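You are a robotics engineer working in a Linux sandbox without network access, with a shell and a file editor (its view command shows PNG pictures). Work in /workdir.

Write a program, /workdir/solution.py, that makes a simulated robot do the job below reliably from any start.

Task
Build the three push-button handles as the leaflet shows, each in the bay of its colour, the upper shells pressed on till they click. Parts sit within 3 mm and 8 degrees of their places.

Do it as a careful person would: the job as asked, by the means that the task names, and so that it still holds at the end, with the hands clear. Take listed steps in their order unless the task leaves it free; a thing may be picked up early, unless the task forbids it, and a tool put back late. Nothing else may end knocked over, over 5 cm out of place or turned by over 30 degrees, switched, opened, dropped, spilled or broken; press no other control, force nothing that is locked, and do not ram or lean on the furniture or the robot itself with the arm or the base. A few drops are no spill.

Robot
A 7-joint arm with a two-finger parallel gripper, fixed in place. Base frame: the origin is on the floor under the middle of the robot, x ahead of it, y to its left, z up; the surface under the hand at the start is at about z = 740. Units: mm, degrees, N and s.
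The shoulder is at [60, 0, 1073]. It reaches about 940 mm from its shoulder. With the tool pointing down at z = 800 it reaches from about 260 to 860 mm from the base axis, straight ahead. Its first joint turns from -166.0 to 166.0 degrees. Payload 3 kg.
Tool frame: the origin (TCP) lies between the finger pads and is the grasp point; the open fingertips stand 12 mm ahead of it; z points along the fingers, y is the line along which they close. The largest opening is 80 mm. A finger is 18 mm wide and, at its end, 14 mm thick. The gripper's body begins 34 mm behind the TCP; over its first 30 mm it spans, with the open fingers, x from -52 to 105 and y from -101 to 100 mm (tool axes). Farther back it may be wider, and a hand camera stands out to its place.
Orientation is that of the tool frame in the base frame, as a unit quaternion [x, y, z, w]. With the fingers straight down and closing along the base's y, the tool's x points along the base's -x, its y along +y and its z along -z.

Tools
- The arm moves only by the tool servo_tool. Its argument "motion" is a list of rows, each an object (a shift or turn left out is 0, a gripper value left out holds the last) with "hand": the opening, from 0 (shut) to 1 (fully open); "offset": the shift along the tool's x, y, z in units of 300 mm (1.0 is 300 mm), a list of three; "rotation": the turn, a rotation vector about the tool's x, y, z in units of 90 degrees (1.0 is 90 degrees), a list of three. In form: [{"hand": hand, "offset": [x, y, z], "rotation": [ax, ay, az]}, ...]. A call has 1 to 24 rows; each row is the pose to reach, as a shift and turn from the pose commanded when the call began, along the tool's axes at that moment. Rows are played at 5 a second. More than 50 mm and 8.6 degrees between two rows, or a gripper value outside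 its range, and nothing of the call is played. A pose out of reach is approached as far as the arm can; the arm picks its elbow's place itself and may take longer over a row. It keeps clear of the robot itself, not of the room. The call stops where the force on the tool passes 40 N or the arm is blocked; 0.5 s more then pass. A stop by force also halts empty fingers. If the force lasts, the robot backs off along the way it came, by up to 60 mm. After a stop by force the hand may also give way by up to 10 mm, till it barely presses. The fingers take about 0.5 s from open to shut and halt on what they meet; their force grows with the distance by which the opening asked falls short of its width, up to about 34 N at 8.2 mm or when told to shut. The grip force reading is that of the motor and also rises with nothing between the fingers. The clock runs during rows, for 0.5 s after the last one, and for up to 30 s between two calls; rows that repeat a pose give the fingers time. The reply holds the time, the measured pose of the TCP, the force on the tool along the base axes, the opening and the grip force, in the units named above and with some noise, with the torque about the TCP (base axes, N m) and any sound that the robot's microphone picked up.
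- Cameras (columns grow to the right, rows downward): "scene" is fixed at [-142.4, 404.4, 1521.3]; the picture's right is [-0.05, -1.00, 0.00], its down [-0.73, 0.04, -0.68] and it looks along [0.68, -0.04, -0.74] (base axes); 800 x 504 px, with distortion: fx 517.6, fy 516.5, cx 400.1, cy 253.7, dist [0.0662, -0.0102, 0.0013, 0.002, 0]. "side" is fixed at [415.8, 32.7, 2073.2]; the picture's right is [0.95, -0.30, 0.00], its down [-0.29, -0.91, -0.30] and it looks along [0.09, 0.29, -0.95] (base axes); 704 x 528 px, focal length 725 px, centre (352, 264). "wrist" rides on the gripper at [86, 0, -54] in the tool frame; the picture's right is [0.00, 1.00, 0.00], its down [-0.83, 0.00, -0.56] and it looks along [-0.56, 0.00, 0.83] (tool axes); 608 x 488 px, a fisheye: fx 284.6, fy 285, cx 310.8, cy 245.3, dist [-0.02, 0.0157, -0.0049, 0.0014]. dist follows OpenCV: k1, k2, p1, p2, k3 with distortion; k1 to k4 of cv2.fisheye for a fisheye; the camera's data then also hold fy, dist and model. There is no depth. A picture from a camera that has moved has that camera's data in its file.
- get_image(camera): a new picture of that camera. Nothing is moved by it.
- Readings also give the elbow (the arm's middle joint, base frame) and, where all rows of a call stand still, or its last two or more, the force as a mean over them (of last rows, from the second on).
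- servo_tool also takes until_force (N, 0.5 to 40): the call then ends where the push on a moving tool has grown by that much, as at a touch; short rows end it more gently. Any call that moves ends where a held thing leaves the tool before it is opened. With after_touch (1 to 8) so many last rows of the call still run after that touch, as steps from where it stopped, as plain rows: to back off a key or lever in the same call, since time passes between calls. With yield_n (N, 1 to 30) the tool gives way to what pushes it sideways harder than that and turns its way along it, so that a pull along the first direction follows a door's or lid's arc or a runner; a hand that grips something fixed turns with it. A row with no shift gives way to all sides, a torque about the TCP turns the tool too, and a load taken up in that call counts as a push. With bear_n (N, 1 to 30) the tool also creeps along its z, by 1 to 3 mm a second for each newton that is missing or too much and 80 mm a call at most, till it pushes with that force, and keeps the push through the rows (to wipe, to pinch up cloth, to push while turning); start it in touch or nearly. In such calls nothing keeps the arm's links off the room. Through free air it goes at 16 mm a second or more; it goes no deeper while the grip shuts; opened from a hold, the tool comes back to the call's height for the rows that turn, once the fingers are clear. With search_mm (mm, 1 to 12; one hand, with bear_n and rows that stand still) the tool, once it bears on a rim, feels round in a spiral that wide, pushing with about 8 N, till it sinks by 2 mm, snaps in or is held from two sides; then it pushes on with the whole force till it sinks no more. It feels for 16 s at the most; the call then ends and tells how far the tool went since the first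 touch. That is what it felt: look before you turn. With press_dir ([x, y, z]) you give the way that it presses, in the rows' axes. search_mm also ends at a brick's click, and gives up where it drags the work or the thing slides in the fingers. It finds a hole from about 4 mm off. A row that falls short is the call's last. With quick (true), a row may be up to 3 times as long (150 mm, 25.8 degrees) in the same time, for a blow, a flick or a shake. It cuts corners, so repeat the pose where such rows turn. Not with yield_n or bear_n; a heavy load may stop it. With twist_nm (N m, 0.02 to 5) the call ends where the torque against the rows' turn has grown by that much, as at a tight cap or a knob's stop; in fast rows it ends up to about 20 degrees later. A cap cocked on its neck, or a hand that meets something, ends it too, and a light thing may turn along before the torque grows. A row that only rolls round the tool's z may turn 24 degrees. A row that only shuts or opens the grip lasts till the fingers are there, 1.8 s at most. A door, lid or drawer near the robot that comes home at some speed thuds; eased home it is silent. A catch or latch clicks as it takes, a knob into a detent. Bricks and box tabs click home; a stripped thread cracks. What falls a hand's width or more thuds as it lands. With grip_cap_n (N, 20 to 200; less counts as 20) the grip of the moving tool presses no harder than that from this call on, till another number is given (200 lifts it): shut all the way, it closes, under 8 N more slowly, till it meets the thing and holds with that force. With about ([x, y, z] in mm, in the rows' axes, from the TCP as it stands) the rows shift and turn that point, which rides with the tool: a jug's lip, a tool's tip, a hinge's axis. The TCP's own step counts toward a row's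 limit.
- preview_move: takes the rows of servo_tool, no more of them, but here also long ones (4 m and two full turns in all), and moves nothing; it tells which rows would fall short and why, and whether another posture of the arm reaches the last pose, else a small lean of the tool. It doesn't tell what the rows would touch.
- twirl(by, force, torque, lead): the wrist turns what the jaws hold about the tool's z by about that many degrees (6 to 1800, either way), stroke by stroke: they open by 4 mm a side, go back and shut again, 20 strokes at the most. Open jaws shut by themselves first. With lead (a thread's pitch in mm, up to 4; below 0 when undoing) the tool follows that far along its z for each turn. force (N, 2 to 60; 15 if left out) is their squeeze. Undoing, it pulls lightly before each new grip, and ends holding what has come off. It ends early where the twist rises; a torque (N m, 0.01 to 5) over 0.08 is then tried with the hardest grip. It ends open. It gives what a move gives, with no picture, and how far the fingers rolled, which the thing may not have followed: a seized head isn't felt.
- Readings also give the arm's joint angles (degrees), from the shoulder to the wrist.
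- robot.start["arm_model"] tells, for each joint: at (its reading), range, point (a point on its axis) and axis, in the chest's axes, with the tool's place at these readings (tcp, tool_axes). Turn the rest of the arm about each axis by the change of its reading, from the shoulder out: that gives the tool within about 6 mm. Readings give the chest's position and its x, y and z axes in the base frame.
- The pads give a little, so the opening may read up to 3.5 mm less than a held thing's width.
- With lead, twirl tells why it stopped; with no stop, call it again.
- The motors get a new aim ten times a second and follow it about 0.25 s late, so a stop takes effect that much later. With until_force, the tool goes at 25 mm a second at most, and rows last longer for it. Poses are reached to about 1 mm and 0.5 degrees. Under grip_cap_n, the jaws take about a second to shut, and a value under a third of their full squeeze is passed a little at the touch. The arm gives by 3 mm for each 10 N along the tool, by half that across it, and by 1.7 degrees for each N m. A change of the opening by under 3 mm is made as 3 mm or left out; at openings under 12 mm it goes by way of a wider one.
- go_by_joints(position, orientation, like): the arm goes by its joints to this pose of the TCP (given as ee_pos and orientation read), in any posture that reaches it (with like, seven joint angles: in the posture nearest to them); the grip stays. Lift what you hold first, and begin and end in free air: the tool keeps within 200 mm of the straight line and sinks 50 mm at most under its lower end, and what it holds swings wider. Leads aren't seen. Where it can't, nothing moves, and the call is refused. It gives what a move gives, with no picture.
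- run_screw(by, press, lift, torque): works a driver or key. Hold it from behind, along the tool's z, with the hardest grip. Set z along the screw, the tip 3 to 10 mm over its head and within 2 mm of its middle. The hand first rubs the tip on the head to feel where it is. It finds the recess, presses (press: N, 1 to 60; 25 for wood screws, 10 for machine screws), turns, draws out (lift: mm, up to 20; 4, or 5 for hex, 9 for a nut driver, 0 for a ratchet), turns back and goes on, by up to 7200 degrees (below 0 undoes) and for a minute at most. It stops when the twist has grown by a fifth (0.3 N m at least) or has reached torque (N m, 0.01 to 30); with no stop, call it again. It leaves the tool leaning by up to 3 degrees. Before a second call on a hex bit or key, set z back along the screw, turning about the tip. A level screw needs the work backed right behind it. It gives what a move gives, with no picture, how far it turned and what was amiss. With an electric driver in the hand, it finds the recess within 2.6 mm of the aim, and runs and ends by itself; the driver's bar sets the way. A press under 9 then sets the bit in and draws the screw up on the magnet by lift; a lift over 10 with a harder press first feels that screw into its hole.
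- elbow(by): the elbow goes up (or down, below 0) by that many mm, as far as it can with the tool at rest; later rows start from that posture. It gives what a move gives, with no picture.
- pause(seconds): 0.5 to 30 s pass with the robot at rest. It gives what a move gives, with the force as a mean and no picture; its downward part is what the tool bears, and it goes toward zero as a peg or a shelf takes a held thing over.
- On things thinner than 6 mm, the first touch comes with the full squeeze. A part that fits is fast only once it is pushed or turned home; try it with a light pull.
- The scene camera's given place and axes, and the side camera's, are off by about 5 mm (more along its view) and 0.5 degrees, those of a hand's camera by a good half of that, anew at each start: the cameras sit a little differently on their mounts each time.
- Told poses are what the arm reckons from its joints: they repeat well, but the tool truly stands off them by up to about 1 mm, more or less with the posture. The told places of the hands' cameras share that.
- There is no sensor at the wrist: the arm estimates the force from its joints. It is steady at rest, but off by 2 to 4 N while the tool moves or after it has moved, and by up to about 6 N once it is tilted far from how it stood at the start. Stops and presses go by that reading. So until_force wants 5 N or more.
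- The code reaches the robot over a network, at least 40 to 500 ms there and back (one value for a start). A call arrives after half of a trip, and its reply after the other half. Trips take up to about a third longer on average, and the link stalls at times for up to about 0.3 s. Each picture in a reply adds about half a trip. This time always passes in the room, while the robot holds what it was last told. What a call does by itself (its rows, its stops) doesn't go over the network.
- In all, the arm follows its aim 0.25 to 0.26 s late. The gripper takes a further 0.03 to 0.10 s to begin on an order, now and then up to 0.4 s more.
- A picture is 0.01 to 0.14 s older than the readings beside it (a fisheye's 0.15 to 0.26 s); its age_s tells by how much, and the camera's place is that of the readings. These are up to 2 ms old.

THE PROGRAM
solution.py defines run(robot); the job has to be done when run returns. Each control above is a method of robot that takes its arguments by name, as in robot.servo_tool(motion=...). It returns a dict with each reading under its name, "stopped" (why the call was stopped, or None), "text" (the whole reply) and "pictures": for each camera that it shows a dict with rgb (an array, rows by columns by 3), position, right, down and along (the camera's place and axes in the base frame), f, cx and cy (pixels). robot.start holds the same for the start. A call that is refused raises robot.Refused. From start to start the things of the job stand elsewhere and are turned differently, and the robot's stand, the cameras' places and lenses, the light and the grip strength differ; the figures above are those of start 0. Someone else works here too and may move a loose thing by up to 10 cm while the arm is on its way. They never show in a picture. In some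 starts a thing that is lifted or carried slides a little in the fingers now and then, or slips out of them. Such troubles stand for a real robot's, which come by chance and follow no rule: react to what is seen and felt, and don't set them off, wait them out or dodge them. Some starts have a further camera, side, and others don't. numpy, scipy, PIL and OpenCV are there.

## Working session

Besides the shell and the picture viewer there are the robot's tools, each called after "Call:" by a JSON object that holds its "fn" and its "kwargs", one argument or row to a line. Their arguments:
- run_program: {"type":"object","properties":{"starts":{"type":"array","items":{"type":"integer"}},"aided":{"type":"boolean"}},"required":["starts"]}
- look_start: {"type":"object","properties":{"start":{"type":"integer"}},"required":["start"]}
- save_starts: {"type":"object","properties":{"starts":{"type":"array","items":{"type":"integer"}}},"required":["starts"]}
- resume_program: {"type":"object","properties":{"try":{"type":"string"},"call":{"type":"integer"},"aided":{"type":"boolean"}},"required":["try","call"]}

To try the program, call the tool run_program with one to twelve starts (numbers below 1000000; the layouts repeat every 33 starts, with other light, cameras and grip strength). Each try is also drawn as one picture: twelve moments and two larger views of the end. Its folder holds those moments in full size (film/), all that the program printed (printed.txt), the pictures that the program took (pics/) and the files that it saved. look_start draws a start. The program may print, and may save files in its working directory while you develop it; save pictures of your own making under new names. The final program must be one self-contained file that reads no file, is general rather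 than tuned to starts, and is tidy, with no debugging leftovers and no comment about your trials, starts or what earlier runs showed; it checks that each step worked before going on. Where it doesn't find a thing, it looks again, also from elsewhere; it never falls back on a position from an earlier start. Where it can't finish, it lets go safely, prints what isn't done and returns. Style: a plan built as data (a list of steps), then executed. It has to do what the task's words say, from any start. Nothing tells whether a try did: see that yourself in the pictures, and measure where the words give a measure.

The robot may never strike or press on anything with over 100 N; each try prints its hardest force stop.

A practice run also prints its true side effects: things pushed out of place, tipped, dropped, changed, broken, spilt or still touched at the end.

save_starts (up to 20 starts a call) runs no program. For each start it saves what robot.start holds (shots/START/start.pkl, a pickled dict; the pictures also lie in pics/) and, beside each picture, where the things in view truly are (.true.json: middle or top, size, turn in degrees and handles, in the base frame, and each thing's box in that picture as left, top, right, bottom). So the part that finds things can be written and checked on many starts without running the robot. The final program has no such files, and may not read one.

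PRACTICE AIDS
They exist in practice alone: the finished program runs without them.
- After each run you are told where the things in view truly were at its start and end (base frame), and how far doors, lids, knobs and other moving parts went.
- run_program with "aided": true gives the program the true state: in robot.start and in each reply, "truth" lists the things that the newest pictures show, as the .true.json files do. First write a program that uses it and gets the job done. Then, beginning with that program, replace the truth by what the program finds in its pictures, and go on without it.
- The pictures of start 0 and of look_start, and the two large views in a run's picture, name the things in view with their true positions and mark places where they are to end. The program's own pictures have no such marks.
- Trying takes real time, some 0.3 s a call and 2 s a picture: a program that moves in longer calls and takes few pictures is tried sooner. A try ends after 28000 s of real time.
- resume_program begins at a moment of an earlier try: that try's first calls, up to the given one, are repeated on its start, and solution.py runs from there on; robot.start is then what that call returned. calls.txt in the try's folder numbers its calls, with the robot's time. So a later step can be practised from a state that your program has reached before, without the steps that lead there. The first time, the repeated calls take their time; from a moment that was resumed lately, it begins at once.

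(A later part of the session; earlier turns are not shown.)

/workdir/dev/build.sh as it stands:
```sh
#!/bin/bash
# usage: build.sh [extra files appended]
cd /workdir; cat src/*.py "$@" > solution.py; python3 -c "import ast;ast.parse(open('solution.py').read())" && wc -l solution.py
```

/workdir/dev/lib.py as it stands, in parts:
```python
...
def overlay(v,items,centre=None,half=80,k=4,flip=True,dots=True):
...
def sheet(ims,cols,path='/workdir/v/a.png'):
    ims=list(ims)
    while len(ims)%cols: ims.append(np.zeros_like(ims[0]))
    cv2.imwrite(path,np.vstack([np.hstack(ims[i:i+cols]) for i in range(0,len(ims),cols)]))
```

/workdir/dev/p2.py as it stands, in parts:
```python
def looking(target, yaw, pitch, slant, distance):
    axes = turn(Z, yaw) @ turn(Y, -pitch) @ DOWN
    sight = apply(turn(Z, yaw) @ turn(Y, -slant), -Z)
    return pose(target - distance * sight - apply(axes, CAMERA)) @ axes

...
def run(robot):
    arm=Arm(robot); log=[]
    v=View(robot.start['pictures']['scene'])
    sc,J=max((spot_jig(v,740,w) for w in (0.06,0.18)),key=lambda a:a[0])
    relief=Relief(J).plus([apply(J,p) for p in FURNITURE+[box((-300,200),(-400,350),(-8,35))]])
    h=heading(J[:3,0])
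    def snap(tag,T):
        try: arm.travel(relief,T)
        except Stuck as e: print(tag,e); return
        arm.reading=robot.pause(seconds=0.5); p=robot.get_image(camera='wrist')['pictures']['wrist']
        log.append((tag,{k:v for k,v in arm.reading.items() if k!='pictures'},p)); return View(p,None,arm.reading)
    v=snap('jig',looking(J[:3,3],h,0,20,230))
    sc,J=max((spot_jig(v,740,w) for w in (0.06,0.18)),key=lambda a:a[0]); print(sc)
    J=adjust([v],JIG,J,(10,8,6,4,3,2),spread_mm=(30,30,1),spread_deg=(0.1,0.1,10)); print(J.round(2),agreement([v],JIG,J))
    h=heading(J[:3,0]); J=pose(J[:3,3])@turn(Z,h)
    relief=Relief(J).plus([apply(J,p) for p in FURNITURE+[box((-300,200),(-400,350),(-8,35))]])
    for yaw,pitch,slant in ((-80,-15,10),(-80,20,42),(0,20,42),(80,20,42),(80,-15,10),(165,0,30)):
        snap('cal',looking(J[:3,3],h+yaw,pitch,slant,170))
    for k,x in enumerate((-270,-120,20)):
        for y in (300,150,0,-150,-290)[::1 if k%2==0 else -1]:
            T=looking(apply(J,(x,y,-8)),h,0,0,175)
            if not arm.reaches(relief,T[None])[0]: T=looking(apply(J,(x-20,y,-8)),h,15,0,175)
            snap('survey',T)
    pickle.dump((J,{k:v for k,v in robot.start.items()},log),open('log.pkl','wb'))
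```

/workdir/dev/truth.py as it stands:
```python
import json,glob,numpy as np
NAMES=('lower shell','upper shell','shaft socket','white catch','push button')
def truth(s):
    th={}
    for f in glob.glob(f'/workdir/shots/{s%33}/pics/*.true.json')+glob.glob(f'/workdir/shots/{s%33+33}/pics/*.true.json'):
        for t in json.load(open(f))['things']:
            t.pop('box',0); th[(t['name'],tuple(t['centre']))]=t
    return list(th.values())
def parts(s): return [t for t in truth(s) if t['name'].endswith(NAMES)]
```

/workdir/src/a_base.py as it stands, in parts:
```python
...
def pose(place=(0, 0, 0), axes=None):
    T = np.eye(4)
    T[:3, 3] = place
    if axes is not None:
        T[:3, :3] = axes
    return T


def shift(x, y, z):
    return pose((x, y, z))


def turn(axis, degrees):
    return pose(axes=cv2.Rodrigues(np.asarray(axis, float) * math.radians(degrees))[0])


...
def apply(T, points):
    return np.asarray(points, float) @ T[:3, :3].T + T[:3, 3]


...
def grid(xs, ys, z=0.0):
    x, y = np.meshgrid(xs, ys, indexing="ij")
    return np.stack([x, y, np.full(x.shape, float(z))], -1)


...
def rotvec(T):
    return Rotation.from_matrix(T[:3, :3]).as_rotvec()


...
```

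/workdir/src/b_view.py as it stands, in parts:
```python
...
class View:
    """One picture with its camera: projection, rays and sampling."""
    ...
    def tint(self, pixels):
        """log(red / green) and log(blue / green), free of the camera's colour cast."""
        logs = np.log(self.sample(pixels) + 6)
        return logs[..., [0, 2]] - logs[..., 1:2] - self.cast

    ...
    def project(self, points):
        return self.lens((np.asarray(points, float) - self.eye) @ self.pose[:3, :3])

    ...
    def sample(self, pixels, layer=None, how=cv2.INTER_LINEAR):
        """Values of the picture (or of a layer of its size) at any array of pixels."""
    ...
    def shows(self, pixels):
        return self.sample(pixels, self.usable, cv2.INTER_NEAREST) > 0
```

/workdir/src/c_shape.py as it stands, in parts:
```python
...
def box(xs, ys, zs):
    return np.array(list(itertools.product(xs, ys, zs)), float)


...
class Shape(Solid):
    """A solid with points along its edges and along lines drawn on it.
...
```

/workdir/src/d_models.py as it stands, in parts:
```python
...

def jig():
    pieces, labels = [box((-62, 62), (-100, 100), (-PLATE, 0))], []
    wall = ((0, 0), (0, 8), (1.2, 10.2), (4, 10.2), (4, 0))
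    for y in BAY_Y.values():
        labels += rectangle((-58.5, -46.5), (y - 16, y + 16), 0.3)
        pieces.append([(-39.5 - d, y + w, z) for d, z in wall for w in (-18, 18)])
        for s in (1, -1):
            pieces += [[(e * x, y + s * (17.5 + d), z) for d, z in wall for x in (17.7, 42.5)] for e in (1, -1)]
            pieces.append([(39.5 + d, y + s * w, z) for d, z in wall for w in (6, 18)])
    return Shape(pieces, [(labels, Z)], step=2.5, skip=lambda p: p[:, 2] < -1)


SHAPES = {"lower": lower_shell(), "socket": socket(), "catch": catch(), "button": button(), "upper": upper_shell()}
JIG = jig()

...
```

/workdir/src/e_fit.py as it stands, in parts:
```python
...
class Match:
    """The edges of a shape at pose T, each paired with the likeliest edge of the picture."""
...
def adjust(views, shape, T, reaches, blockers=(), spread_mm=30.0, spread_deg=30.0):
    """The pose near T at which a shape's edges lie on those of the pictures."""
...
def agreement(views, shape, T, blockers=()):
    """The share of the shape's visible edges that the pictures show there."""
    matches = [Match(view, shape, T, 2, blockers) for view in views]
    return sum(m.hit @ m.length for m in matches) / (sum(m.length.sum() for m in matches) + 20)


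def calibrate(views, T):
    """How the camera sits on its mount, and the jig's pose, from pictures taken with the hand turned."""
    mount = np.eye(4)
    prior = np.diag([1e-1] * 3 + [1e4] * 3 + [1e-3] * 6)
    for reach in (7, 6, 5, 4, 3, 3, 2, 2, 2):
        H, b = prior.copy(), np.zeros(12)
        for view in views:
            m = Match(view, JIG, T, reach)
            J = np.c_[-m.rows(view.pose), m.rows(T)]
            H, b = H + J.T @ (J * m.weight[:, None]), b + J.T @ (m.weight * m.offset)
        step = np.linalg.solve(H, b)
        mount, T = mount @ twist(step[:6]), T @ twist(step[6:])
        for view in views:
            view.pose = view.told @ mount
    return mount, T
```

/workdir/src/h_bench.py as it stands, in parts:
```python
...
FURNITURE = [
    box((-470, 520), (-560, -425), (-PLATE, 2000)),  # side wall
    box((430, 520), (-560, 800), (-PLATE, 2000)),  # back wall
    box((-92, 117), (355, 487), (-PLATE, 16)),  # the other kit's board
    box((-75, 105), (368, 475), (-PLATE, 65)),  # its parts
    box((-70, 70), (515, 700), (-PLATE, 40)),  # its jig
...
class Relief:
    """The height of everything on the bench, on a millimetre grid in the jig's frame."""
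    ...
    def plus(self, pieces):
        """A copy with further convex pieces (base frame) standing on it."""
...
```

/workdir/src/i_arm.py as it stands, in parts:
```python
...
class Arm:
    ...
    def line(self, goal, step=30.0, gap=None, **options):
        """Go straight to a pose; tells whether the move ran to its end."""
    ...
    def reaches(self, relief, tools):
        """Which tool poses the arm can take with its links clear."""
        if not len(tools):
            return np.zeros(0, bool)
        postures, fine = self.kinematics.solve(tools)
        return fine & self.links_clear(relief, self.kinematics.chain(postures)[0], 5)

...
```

Call:
{"fn": "run_program", "kwargs": {
  "starts": [3,5,7,26]
}}

```text
start 3: the program ran to its end; ended at 83 s after 66 calls; force stops 0; side effects: none; picture: runs/008_start3/film.png
truly, at the start (base frame, mm): red lower shell middle [474.0, 282.0, 747.0], turned -20.0 degrees; metal shaft socket middle [837.0, 344.0, 748.0], turned 142.0 degrees; white catch middle [800.0, 183.0, 758.0], turned 143.0 degrees; black push button middle [789.0, 250.0, 759.0], turned 99.0 degrees; yellow lower shell middle [451.0, 650.0, 753.0], turned -40.0 degrees; metal shaft socket middle [748.0, 195.0, 757.0], turned -77.0 degrees; white catch middle [755.0, 66.0, 748.0], turned 53.0 degrees; black push button middle [660.0, 238.0, 750.0], turned -69.0 degrees; teal lower shell middle [599.0, 583.0, 747.0], turned 59.0 degrees; metal shaft socket middle [912.0, 236.0, 748.0], turned -142.0 degrees; white catch middle [564.0, 305.0, 749.0], turned 102.0 degrees; black push button middle [568.0, 238.0, 750.0], turned 112.0 degrees; red upper shell middle [339.0, 422.0, 755.0], turned -46.0 degrees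; yellow upper shell middle [471.0, 553.0, 758.0], turned -36.0 degrees; teal upper shell middle [700.0, 421.0, 749.0], turned -141.0 degrees; silver top cap middle [262.0, 636.0, 763.0], turned -45.0 degrees
truly, at the end (base frame, mm): red lower shell middle [474.0, 282.0, 747.0], turned -20.0 degrees; metal shaft socket middle [837.0, 344.0, 748.0], turned 142.0 degrees; white catch middle [800.0, 183.0, 758.0], turned 143.0 degrees; black push button middle [789.0, 250.0, 759.0], turned 99.0 degrees; yellow lower shell middle [451.0, 650.0, 753.0], turned -40.0 degrees; metal shaft socket middle [748.0, 195.0, 757.0], turned -77.0 degrees; white catch middle [755.0, 66.0, 748.0], turned 53.0 degrees; black push button middle [660.0, 238.0, 750.0], turned -69.0 degrees; teal lower shell middle [599.0, 583.0, 747.0], turned 59.0 degrees; metal shaft socket middle [912.0, 236.0, 748.0], turned -142.0 degrees; white catch middle [564.0, 305.0, 749.0], turned 102.0 degrees; black push button middle [568.0, 238.0, 750.0], turned 112.0 degrees; red upper shell middle [339.0, 422.0, 755.0], turned -46.0 degrees; yellow upper shell middle [471.0, 553.0, 758.0], turned -36.0 degrees; teal upper shell middle [700.0, 421.0, 749.0], turned -141.0 degrees; button board middle [760.0, 211.0, 749.0], turned -43.0 degrees
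0.997034
[[ 7.1000e-01 -7.0000e-01 -0.0000e+00  5.7762e+02]
 [ 7.0000e-01  7.1000e-01 -0.0000e+00  3.9616e+02]
 [ 0.0000e+00 -0.0000e+00  1.0000e+00  7.4974e+02]
 [ 0.0000e+00  0.0000e+00  0.0000e+00  1.0000e+00]] 0.6459504398722759

start 5: the program ran to its end; ended at 81 s after 66 calls; force stops 0; side effects: none; picture: runs/008_start5/film.png
truly, at the start (base frame, mm): red lower shell middle [644.0, 263.0, 756.0], turned 86.0 degrees; metal shaft socket middle [722.0, -330.0, 748.0], turned -127.0 degrees; white catch middle [717.0, -65.0, 749.0], turned -116.0 degrees; black push button middle [546.0, -340.0, 750.0], turned 37.0 degrees; yellow lower shell middle [697.0, 105.0, 756.0], turned 177.0 degrees; metal shaft socket middle [484.0, -217.0, 748.0], turned -4.0 degrees; white catch middle [657.0, 5.0, 757.0], turned 107.0 degrees; black push button middle [543.0, -132.0, 750.0], turned -122.0 degrees; teal lower shell middle [430.0, 172.0, 747.0], turned 57.0 degrees; metal shaft socket middle [654.0, -392.0, 748.0], turned -174.0 degrees; white catch middle [554.0, -249.0, 758.0], turned -113.0 degrees; black push button middle [807.0, -235.0, 750.0], turned 168.0 degrees; red upper shell middle [778.0, 37.0, 749.0], turned 102.0 degrees; yellow upper shell middle [574.0, 50.0, 753.0], turned -12.0 degrees; teal upper shell middle [750.0, 262.0, 753.0], turned -137.0 degrees; shell board middle [620.0, 203.0, 744.0], turned -94.0 degrees
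truly, at the end (base frame, mm): red lower shell middle [644.0, 263.0, 756.0], turned 86.0 degrees; metal shaft socket middle [722.0, -330.0, 748.0], turned -127.0 degrees; white catch middle [717.0, -65.0, 749.0], turned -116.0 degrees; black push button middle [546.0, -340.0, 750.0], turned 37.0 degrees; yellow lower shell middle [697.0, 105.0, 756.0], turned 177.0 degrees; metal shaft socket middle [484.0, -217.0, 748.0], turned -4.0 degrees; white catch middle [657.0, 5.0, 757.0], turned 107.0 degrees; black push button middle [543.0, -132.0, 750.0], turned -122.0 degrees; teal lower shell middle [430.0, 172.0, 747.0], turned 57.0 degrees; metal shaft socket middle [654.0, -392.0, 748.0], turned -174.0 degrees; white catch middle [554.0, -249.0, 758.0], turned -113.0 degrees; black push button middle [807.0, -235.0, 750.0], turned 168.0 degrees; red upper shell middle [778.0, 37.0, 749.0], turned 102.0 degrees; yellow upper shell middle [574.0, 50.0, 753.0], turned -12.0 degrees; teal upper shell middle [750.0, 262.0, 753.0], turned -137.0 degrees; button board middle [606.0, -231.0, 749.0], turned -94.0 degrees
0.8968921
[[ 1.0000e+00  3.0000e-02  0.0000e+00  6.4050e+02]
 [-3.0000e-02  1.0000e+00  0.0000e+00 -2.8480e+01]
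 [-0.0000e+00 -0.0000e+00  1.0000e+00  7.4836e+02]
 [ 0.0000e+00  0.0000e+00  0.0000e+00  1.0000e+00]] 0.3688305328889816

start 7: the program ran to its end; ended at 74 s after 63 calls; force stops 0; side effects: none; picture: runs/008_start7/film.png
truly, at the start (base frame, mm): red lower shell middle [326.0, 684.0, 756.0], turned 131.0 degrees; metal shaft socket middle [720.0, 242.0, 748.0], turned 117.0 degrees; white catch middle [493.0, 468.0, 757.0], turned -156.0 degrees; black push button middle [298.0, 532.0, 750.0], turned 179.0 degrees; yellow lower shell middle [260.0, 726.0, 756.0], turned 152.0 degrees; metal shaft socket middle [493.0, 541.0, 756.0], turned -30.0 degrees; white catch middle [804.0, 474.0, 749.0], turned -136.0 degrees; black push button middle [511.0, 386.0, 749.0], turned 132.0 degrees; teal lower shell middle [397.0, 442.0, 747.0], turned 80.0 degrees; metal shaft socket middle [742.0, 313.0, 748.0], turned 31.0 degrees; white catch middle [583.0, 454.0, 751.0], turned 24.0 degrees; black push button middle [450.0, 396.0, 750.0], turned -43.0 degrees; red upper shell middle [624.0, 600.0, 749.0], turned -61.0 degrees; yellow upper shell middle [544.0, 681.0, 749.0], turned -96.0 degrees; teal upper shell middle [190.0, 471.0, 749.0], turned -152.0 degrees
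truly, at the end (base frame, mm): red lower shell middle [326.0, 684.0, 756.0], turned 131.0 degrees; metal shaft socket middle [720.0, 242.0, 748.0], turned 117.0 degrees; white catch middle [493.0, 468.0, 757.0], turned -156.0 degrees; black push button middle [298.0, 532.0, 750.0], turned 179.0 degrees; yellow lower shell middle [260.0, 726.0, 756.0], turned 152.0 degrees; metal shaft socket middle [493.0, 541.0, 756.0], turned -30.0 degrees; white catch middle [804.0, 474.0, 749.0], turned -136.0 degrees; black push button middle [511.0, 386.0, 749.0], turned 132.0 degrees; teal lower shell middle [397.0, 442.0, 747.0], turned 80.0 degrees; metal shaft socket middle [742.0, 313.0, 748.0], turned 31.0 degrees; white catch middle [583.0, 454.0, 751.0], turned 24.0 degrees; black push button middle [450.0, 396.0, 750.0], turned -43.0 degrees; red upper shell middle [624.0, 600.0, 749.0], turned -61.0 degrees; yellow upper shell middle [544.0, 681.0, 749.0], turned -96.0 degrees; teal upper shell middle [190.0, 471.0, 749.0], turned -152.0 degrees; button board middle [665.0, 396.0, 749.0], turned -45.0 degrees
0.98045594
[[ 7.0000e-01 -7.1000e-01 -0.0000e+00  5.0451e+02]
 [ 7.1000e-01  7.0000e-01 -0.0000e+00  5.3799e+02]
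 [ 0.0000e+00 -0.0000e+00  1.0000e+00  7.4664e+02]
 [ 0.0000e+00  0.0000e+00  0.0000e+00  1.0000e+00]] 0.6641794994095026
survey no free way for the hand

start 26: the program ran to its end; ended at 109 s after 66 calls; force stops 0; side effects: none; picture: runs/008_start26/film.png
truly, at the start (base frame, mm): red lower shell middle [374.0, 566.0, 756.0], turned -24.0 degrees; metal shaft socket middle [812.0, 230.0, 755.0], turned 58.0 degrees; white catch middle [892.0, 246.0, 749.0], turned 176.0 degrees; black push button middle [524.0, 307.0, 749.0], turned 134.0 degrees; yellow lower shell middle [653.0, 476.0, 747.0], turned 158.0 degrees; metal shaft socket middle [798.0, 364.0, 753.0], turned 4.0 degrees; white catch middle [664.0, 157.0, 748.0], turned 63.0 degrees; black push button middle [472.0, 286.0, 750.0], turned -156.0 degrees; teal lower shell middle [534.0, 249.0, 747.0], turned -15.0 degrees; metal shaft socket middle [661.0, 390.0, 760.0], turned -50.0 degrees; white catch middle [692.0, 424.0, 749.0], turned 133.0 degrees; black push button middle [685.0, 107.0, 750.0], turned 168.0 degrees; red upper shell middle [465.0, 383.0, 751.0], turned 80.0 degrees; yellow upper shell middle [535.0, 629.0, 758.0], turned 85.0 degrees; teal upper shell middle [506.0, 738.0, 752.0], turned -54.0 degrees; button board middle [735.0, 262.0, 749.0], turned -44.0 degrees
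truly, at the end (base frame, mm): red lower shell middle [374.0, 566.0, 756.0], turned -24.0 degrees; metal shaft socket middle [812.0, 230.0, 755.0], turned 58.0 degrees; white catch middle [892.0, 246.0, 749.0], turned 176.0 degrees; black push button middle [524.0, 307.0, 749.0], turned 134.0 degrees; yellow lower shell middle [653.0, 476.0, 747.0], turned 158.0 degrees; metal shaft socket middle [798.0, 364.0, 753.0], turned 4.0 degrees; white catch middle [664.0, 157.0, 748.0], turned 63.0 degrees; black push button middle [472.0, 286.0, 750.0], turned -156.0 degrees; teal lower shell middle [534.0, 249.0, 747.0], turned -15.0 degrees; metal shaft socket middle [661.0, 390.0, 760.0], turned -50.0 degrees; white catch middle [692.0, 424.0, 749.0], turned 133.0 degrees; black push button middle [685.0, 107.0, 750.0], turned 168.0 degrees; red upper shell middle [465.0, 383.0, 751.0], turned 80.0 degrees; yellow upper shell middle [535.0, 629.0, 758.0], turned 85.0 degrees; teal upper shell middle [506.0, 738.0, 752.0], turned -54.0 degrees; button board middle [735.0, 262.0, 749.0], turned -44.0 degrees
0.8976977
[[ 7.1000e-01 -7.0000e-01 -0.0000e+00  5.7284e+02]
 [ 7.0000e-01  7.1000e-01 -0.0000e+00  4.0232e+02]
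 [ 0.0000e+00  0.0000e+00  1.0000e+00  7.4621e+02]
 [ 0.0000e+00  0.0000e+00  0.0000e+00  1.0000e+00]] 0.6885439870941895
```

```bash
cd /workdir && cat > dev/data.py <<'E'
from lib import *
from truth import truth,parts
def load(s):
    f=sorted(glob.glob(f'/workdir/runs/*_start{s}/log.pkl'))[-1]
    J,st,log=pickle.load(open(f,'rb'))
    V=[View(p,None,r) for t,r,p in log]
    n=sum(t!='survey' for t,r,p in log)
    J=adjust(V[:n],JIG,J,(10,8,6))
    mount,J=calibrate(V[:n],J)
    V=[View(p,mount,r) for t,r,p in log]
    return J,mount,V,n,st
E
cat > dev/t6.py <<'E'
from data import *
ims=[]
for s in (3,5,7,26):
    t0=time.time(); J,mount,V,n,st=load(s)
    print(s,mount[:3,3],np.degrees(rotvec(mount)),J[:3,3],np.degrees(rotvec(J)),[round(agreement([v],JIG,J),2) for v in V[:n]],time.time()-t0)
    pl=apply(J,grid(np.arange(-36,57,4),np.arange(-92,93,4)).reshape(-1,3))
    print(np.array([np.r_[np.median(v.tint(v.project(pl)),0),np.median(v.sample(v.project(pl)))] for v in V[:n]]).T)
    P=apply(J,grid(np.arange(260,-330,-1.),np.arange(380,-420,-1.),2))
    acc=0;W=0
    for v in V:
        px=v.project(P); d=np.linalg.norm(P-v.eye,axis=-1); w=v.shows(px)*(170/d)**14
        acc=acc+v.sample(px)*w[...,None]; W=W+w
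    ims.append((acc/(W[...,None]+1e-20)).clip(0,255).astype('u1')[:,:,::-1])
sheet(ims,2)
E
cd dev; python3 t6.py
```

```text
3 [ 2.41 -1.    0.45] [-0.31 -0.31  1.44] [576.19 398.07 748.88] [ 1.   -0.18 43.3 ] [np.float64(0.57), np.float64(0.39), np.float64(0.41), np.float64(0.56), np.float64(0.31), np.float64(0.34), np.float64(0.21)] 3.037001609802246
[[  0.06   0.06   0.07   0.07   0.05   0.06   0.06]
 [ -0.1   -0.09  -0.11  -0.11  -0.09  -0.11  -0.09]
 [162.05 194.1  147.92 139.78 193.25 155.75 167.25]]
5 [-1.16  1.67 -0.25] [ 0.65  1.04 -1.27] [640.14 -26.19 750.55] [0.24 0.82 1.37] [np.float64(0.62), np.float64(0.53), np.float64(0.48), np.float64(0.42), np.float64(0.41), np.float64(0.42), np.float64(0.3)] 2.715913772583008
[[  0.02   0.02   0.02   0.03   0.02   0.02   0.02]
 [ -0.11  -0.1   -0.12  -0.12  -0.09  -0.11  -0.1 ]
 [169.44 187.08 150.21 156.8  209.91 164.01 165.56]]
7 [ 0.14  2.95 -0.66] [-0.09  0.01  0.17] [505.9  540.17 748.92] [ 0.1  -0.29 45.03] [np.float64(0.67), np.float64(0.66), np.float64(0.59), np.float64(0.53), np.float64(0.61), np.float64(0.63), np.float64(0.57)] 2.588578939437866
[[  0.03   0.01   0.03   0.05   0.01   0.02   0.01]
 [ -0.09  -0.07  -0.09  -0.11  -0.06  -0.08  -0.07]
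 [117.47 123.58 132.55  99.32 174.24 139.07 150.88]]
26 [-0.25  0.85 -0.9 ] [ 0.22 -0.3  -1.38] [575.14 400.54 746.25] [-0.66  0.22 45.93] [np.float64(0.54), np.float64(0.37), np.float64(0.23), np.float64(0.35), np.float64(0.33), np.float64(0.24), np.float64(0.21)] 2.439173460006714
[[ -0.11  -0.11  -0.1   -0.1   -0.11  -0.1   -0.1 ]
 [  0.02   0.02   0.01   0.01   0.02   0.02   0.01]
 [177.72 182.13 153.69 152.21 205.4  166.14 170.26]]
```

View /workdir/v/a.png

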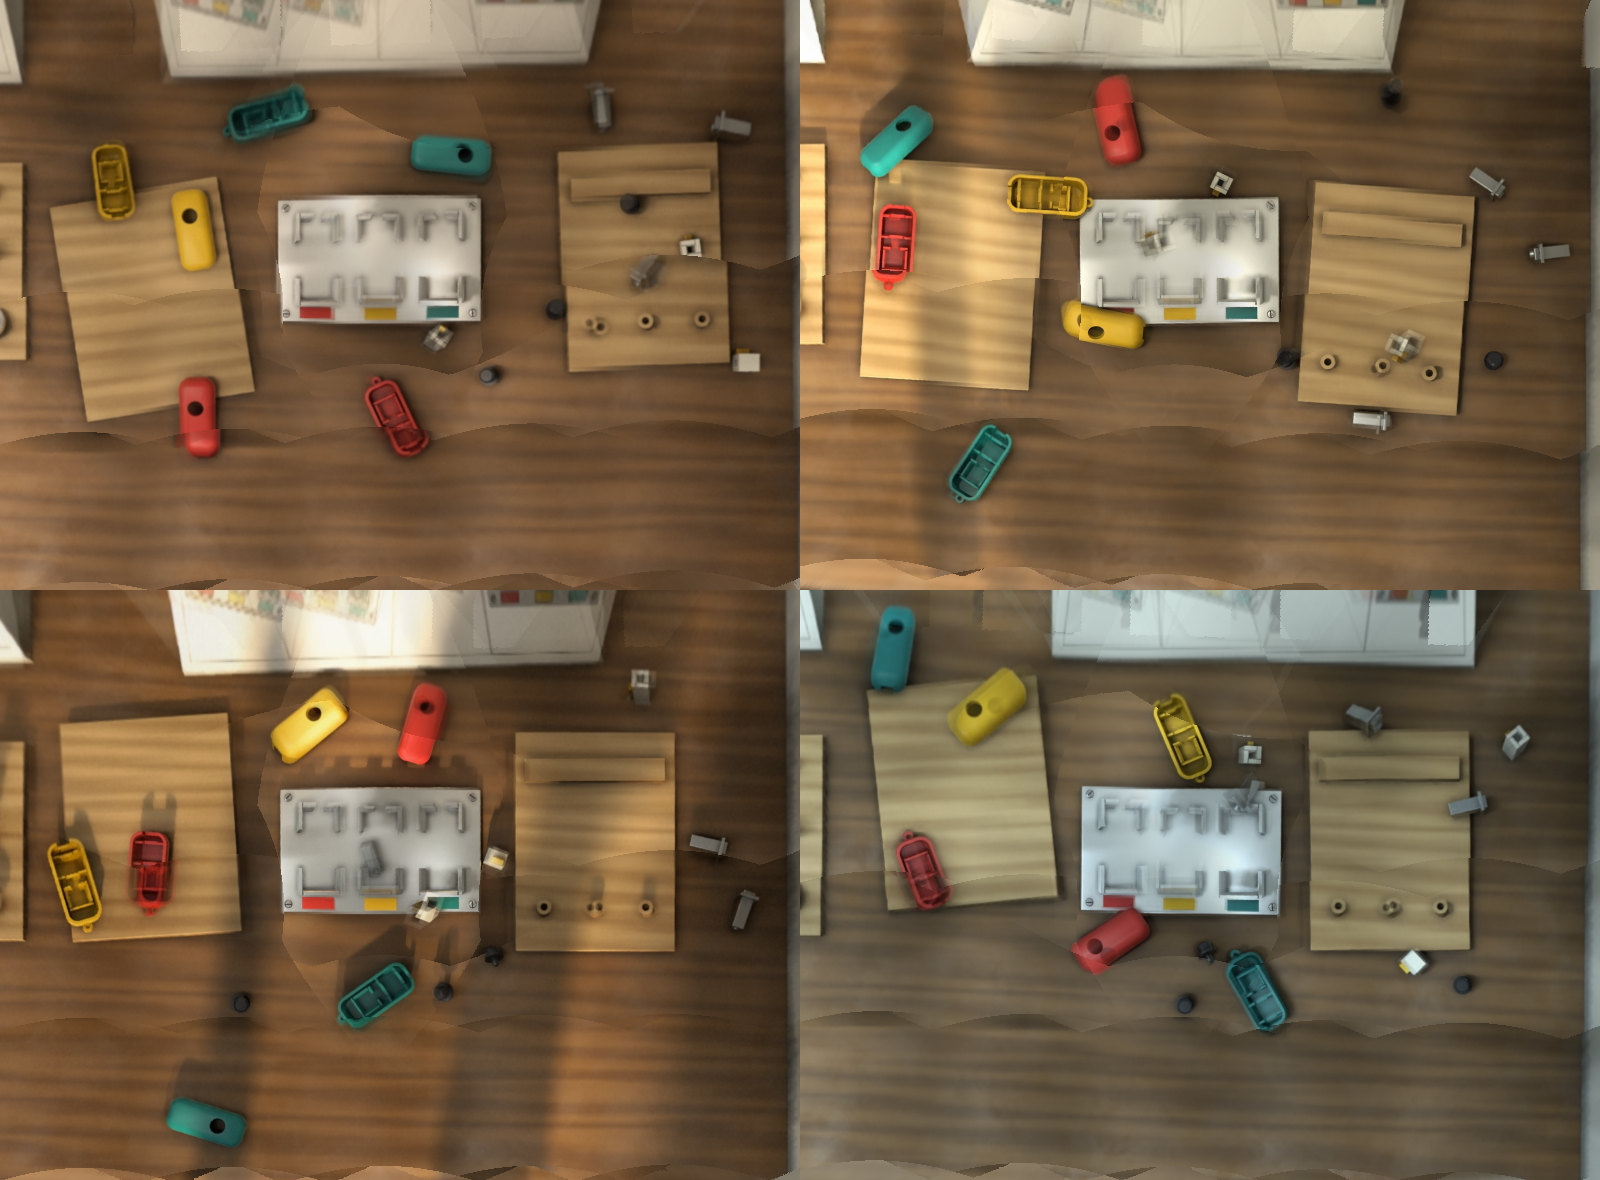

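```bash
cd /workdir && cat > dev/t7.py <<'E'
from data import *
J,mount,V,n,st=load(26)
sheet([overlay(v,[(JIG,J)],half=170,k=1.55) for v in V[:6]],3)
for it in range(4):
    for v in V: v.told=v.pose.copy()
    m,J=calibrate(V[:n],J); mount=mount@m
    print(mount[:3,3],np.degrees(rotvec(mount)),J[:3,3],np.degrees(rotvec(J)),np.array([agreement([v],JIG,J) for v in V[:n]]))
E
cd dev; python3 t7.py
```

```text
[-3.86  0.18 -1.72] [-0.15  0.01 -0.12] [575.58 399.46 748.21] [ 0.07 -0.13 44.79] [0.67 0.63 0.62 0.55 0.54 0.64 0.59]
[-3.9   0.22 -1.74] [-0.14  0.02 -0.1 ] [575.58 399.45 748.22] [ 0.08 -0.13 44.77] [0.67 0.63 0.62 0.55 0.54 0.64 0.59]
[-3.9   0.23 -1.74] [-0.14  0.02 -0.1 ] [575.58 399.45 748.22] [ 0.08 -0.13 44.77] [0.67 0.63 0.62 0.55 0.54 0.64 0.59]
[-3.9   0.23 -1.74] [-0.14  0.02 -0.1 ] [575.58 399.45 748.22] [ 0.08 -0.13 44.77] [0.67 0.63 0.62 0.55 0.54 0.64 0.59]
```

View /workdir/v/a.png

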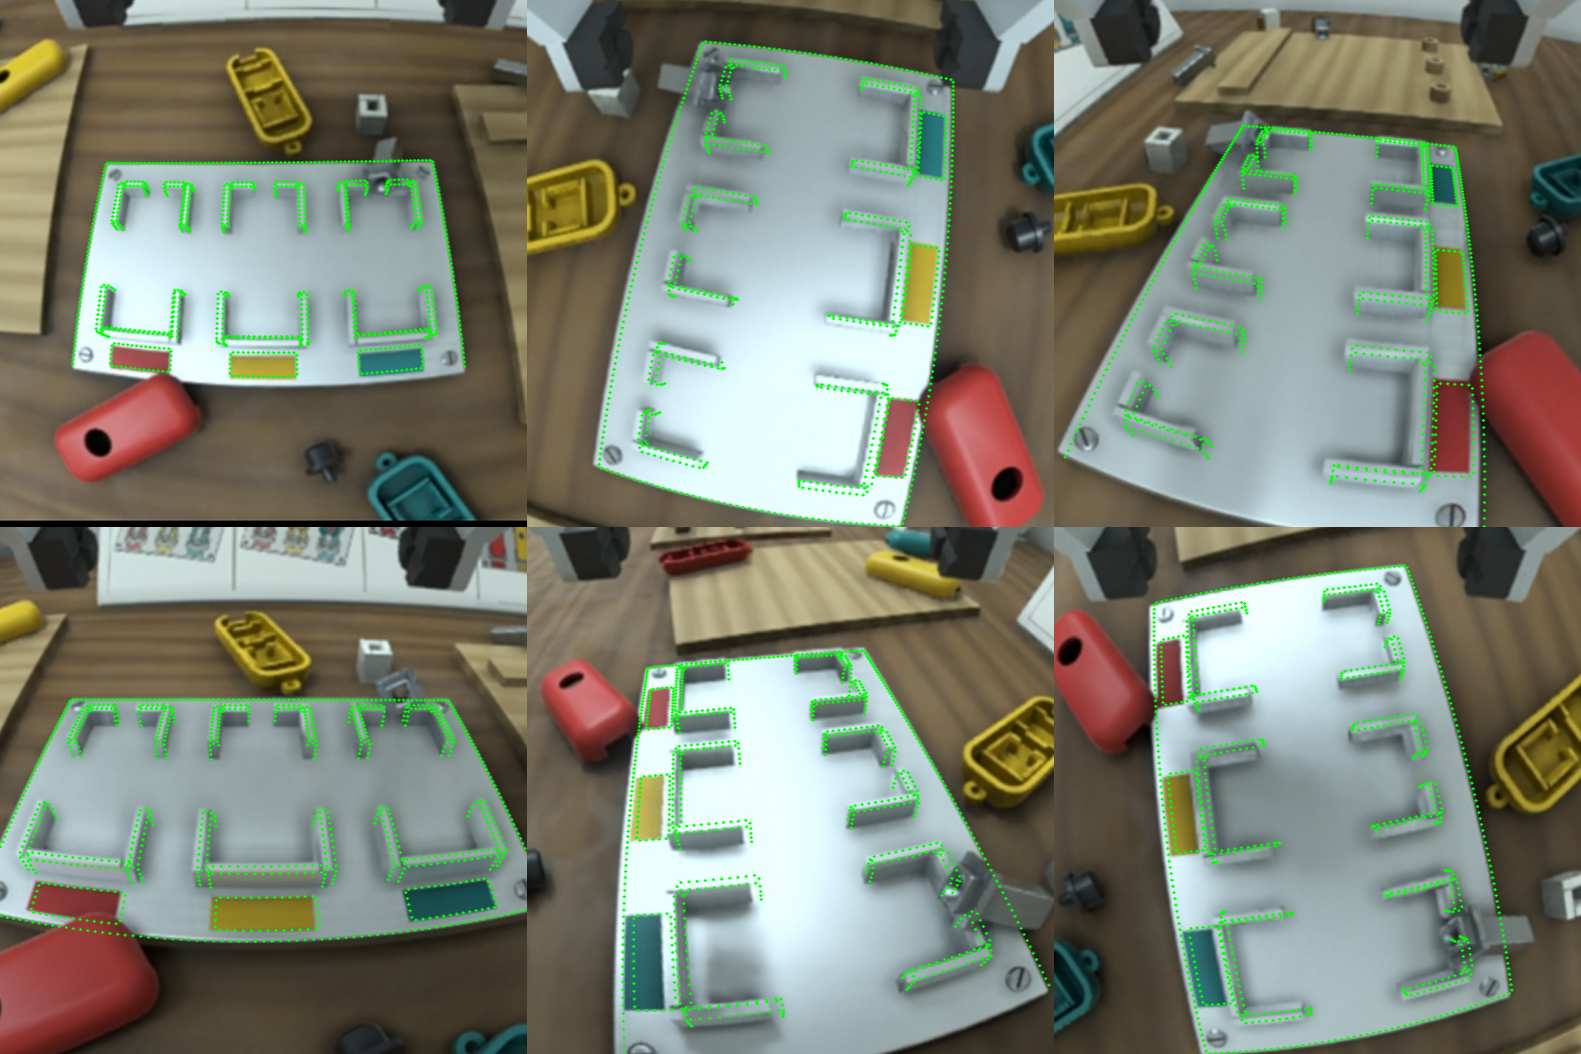

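```bash
cd /workdir && python3 - <<'E'
s=open('src/d_models.py').read()
s=s.replace('def jig():','def jig(walls=True):')
s=s.replace('''    return Shape(pieces, [(labels, Z)], step=2.5, skip=lambda p: p[:, 2] < -1)''','''    return Shape(pieces if walls else pieces[:1], [(labels, Z)], step=2.5, skip=lambda p: p[:, 2] < -1)''')
s=s.replace('JIG = jig()','JIG, BARE_JIG = jig(), jig(walls=False)')
open('src/d_models.py','w').write(s)
s=open('src/e_fit.py').read()
s=s.replace('''    for reach in (7, 6, 5, 4, 3, 3, 2, 2, 2):
        H, b = prior.copy(), np.zeros(12)
        for view in views:
            m = Match(view, JIG, T, reach)''','''    for reach in (16, 16, 14, 12, 10, 8, 6, 5, 4, 3, 2.5, 2, 2, 2):
        H, b = prior.copy(), np.zeros(12)
        for view in views:
            m = Match(view, JIG if reach < 3 else BARE_JIG, T, reach)''')
open('src/e_fit.py','w').write(s)
s=open('dev/data.py').read()
s=s.replace("    J=adjust(V[:n],JIG,J,(10,8,6))\n","")
open('dev/data.py','w').write(s)
E
cat > dev/t7.py <<'E'
from data import *
for s in (3,5,7,26):
    J,mount,V,n,st=load(s)
    print(mount[:3,3],np.degrees(rotvec(mount)),J[:3,3],np.degrees(rotvec(J)),np.array([agreement([v],JIG,J) for v in V[:n]]))
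print([(t['centre'],t['yaw'],t['tilt']) for t in parts(5) if 'socket' in t['name']])
E
cd dev; python3 t7.py; cd ..
python3 - <<'E'
s=open('/workdir/dev/p2.py').read()
s=s[:s.index("    for k,x in enumerate")]+'''    relief=Relief(J).plus([apply(J,p) for p in FURNITURE+[box((-300,200),(-400,350),(-8,14))]])
    for c,yaw0 in (((484,-217,748),86),((722,-330,748),-37),((654,-392,748),-84)):
        for d in (0,90,180,270,45):
            for pitch,slant,dist in ((-8,12,85),):
                T=looking(np.array(c,float),yaw0+d,0,0,85) if d==45 else looking(np.array(c,float),yaw0+d,24,50,72)
                if arm.reaches(relief,T[None])[0]: snap(('s',c),T)
    pickle.dump((J,{k:v for k,v in robot.start.items()},log),open('close.pkl','wb'))
'''
open('/workdir/dev/p3.py','w').write(s)
E
dev/build.sh dev/p3.py
```

```text
[ 2.39 -0.74  2.08] [-0.19  0.36 -0.19] [576.04 399.42 747.94] [ 0.11 -0.28 44.92] [0.63 0.62 0.57 0.57 0.54 0.59 0.52]
[ 0.37 -2.65 -0.07] [-0.23  0.41 -0.25] [639.74 -25.16 749.17] [-0.1  -0.16  0.32] [0.64 0.63 0.57 0.57 0.58 0.63 0.57]
[ 0.08  2.96 -0.5 ] [-0.06  0.04  0.13] [505.85 540.15 748.81] [ 0.12 -0.39 45.08] [0.67 0.66 0.56 0.55 0.61 0.63 0.56]
[-3.98  0.23 -1.66] [-0.13  0.05 -0.13] [575.54 399.41 748.15] [ 0.12 -0.21 44.81] [0.68 0.63 0.61 0.56 0.53 0.63 0.58]
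[([722.0, -330.0, 748.0], -127.0, 90), ([484.0, -217.0, 748.0], -4.0, 6), ([654.0, -392.0, 748.0], -174.0, 6)]
784 solution.py
```

Call:
{"fn": "run_program", "kwargs": {
  "starts": [38]
}}

```text
start 38: the program ran to its end; ended at 93 s after 54 calls; force stops 0; side effects: none; picture: runs/009_start38/film.png
truly, at the start (base frame, mm): red lower shell middle [644.0, 263.0, 756.0], turned 86.0 degrees; metal shaft socket middle [722.0, -330.0, 748.0], turned -127.0 degrees; white catch middle [717.0, -65.0, 749.0], turned -116.0 degrees; black push button middle [546.0, -340.0, 750.0], turned 37.0 degrees; yellow lower shell middle [697.0, 105.0, 756.0], turned 177.0 degrees; metal shaft socket middle [484.0, -217.0, 748.0], turned -4.0 degrees; white catch middle [657.0, 5.0, 757.0], turned 107.0 degrees; black push button middle [543.0, -132.0, 750.0], turned -122.0 degrees; teal lower shell middle [430.0, 172.0, 747.0], turned 57.0 degrees; metal shaft socket middle [654.0, -392.0, 748.0], turned -174.0 degrees; white catch middle [554.0, -249.0, 758.0], turned -113.0 degrees; black push button middle [807.0, -235.0, 750.0], turned 168.0 degrees; red upper shell middle [778.0, 37.0, 749.0], turned 102.0 degrees; yellow upper shell middle [574.0, 49.0, 753.0], turned -12.0 degrees; teal upper shell middle [750.0, 262.0, 753.0], turned -137.0 degrees; silver top cap middle [585.0, 365.0, 763.0], turned -90.0 degrees
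truly, at the end (base frame, mm): red lower shell middle [644.0, 263.0, 756.0], turned 86.0 degrees; metal shaft socket middle [722.0, -330.0, 748.0], turned -127.0 degrees; white catch middle [717.0, -65.0, 749.0], turned -116.0 degrees; black push button middle [546.0, -340.0, 750.0], turned 37.0 degrees; yellow lower shell middle [697.0, 105.0, 756.0], turned 177.0 degrees; metal shaft socket middle [484.0, -217.0, 748.0], turned -4.0 degrees; white catch middle [657.0, 5.0, 757.0], turned 107.0 degrees; black push button middle [532.0, -81.0, 749.0], turned -180.0 degrees; teal lower shell middle [430.0, 172.0, 747.0], turned 57.0 degrees; metal shaft socket middle [654.0, -392.0, 748.0], turned -174.0 degrees; white catch middle [554.0, -249.0, 758.0], turned -113.0 degrees; black push button middle [807.0, -235.0, 750.0], turned 168.0 degrees; red upper shell middle [778.0, 37.0, 749.0], turned 102.0 degrees; yellow upper shell middle [574.0, 49.0, 753.0], turned -12.0 degrees; teal upper shell middle [750.0, 262.0, 753.0], turned -137.0 degrees; button board middle [606.0, -231.0, 749.0], turned -94.0 degrees
0.8920965
[[ 1.0000e+00  3.0000e-02 -0.0000e+00  6.3954e+02]
 [-3.0000e-02  1.0000e+00 -0.0000e+00 -2.4360e+01]
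 [ 0.0000e+00  0.0000e+00  1.0000e+00  7.4677e+02]
 [ 0.0000e+00  0.0000e+00  0.0000e+00  1.0000e+00]] 0.3702122562699098
('s', (654, -392, 748)) no free way for the hand
('s', (654, -392, 748)) no free way for the hand
```

```bash
cd /workdir && cat > dev/t8.py <<'E'
from data import *
J,st,log=pickle.load(open('/workdir/runs/009_start38/close.pkl','rb'))
V=[View(p,None,r) for t,r,p in log[:7]]; mount,J=calibrate(V,J); print(mount[:3,3])
ims=[]
for t,r,p in log[7:]:
    v=View(p,mount,r); v.image=np.asarray(p['rgb'],'f4')
    im=overlay(v,[],np.array(t[1],float),half=100,k=2,dots=False); ims.append((255*(im/255.)**0.75).astype('u1')); print(t)
sheet(ims,4)
E
cd dev; python3 t8.py
```

```text
[-0.16  0.4  -1.5 ]
('s', (484, -217, 748))
('s', (484, -217, 748))
('s', (484, -217, 748))
('s', (484, -217, 748))
('s', (722, -330, 748))
('s', (722, -330, 748))
('s', (722, -330, 748))
```

View /workdir/v/a.png

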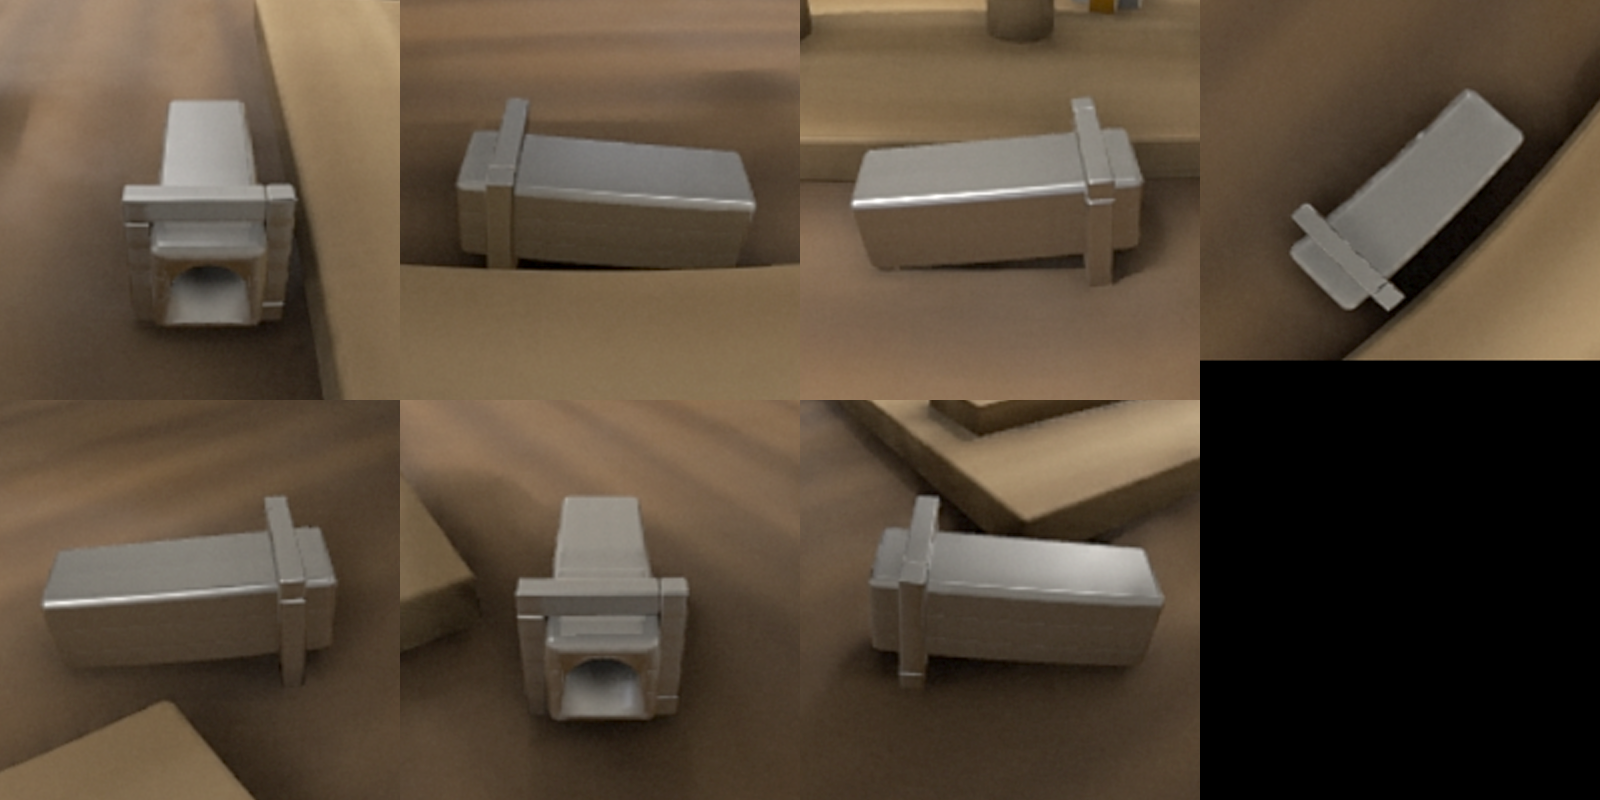

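```bash
cd /workdir && cat > dev/t9.py <<'E'
from data import *
J,mount,V,n,st=load(7)
B=shift(665,396,740)@turn(Z,45)
ims=[]
for z,vs in ((9,None),(19,None),(14,None)):
    P=apply(B,grid(np.arange(120,-120,-1/3.5),np.arange(-5,-90,-1/3.5)[::1],z)); P=apply(B,grid(np.arange(120,-120,-1/3.),np.arange(88,-88,-1/3.),z))
    acc=0;W=0
    for v in V:
        px=v.project(P); d=np.linalg.norm(P-v.eye,axis=-1); w=v.shows(px)*(170/d)**4
        acc=acc+v.sample(px)*w[...,None]; W=W+w
    im=(1.4*acc/(W[...,None]+1e-20)).clip(0,255).astype('u1')[:,:,::-1].copy()
    for x in range(-120,121,10): cv2.line(im,(0,360-3*x),(12,360-3*x),(0,0,255)); cv2.putText(im,str(x),(14,364-3*x),0,0.35,(255,0,0))
    for y in range(-80,81,10): cv2.line(im,(264-3*y,0),(264-3*y,12),(0,0,255)); cv2.putText(im,str(y),(256-3*y,24),0,0.33,(255,0,0))
    ims.append(im)
sheet(ims,3)
E
cd dev; python3 t9.py
```

```text
(no output)
```

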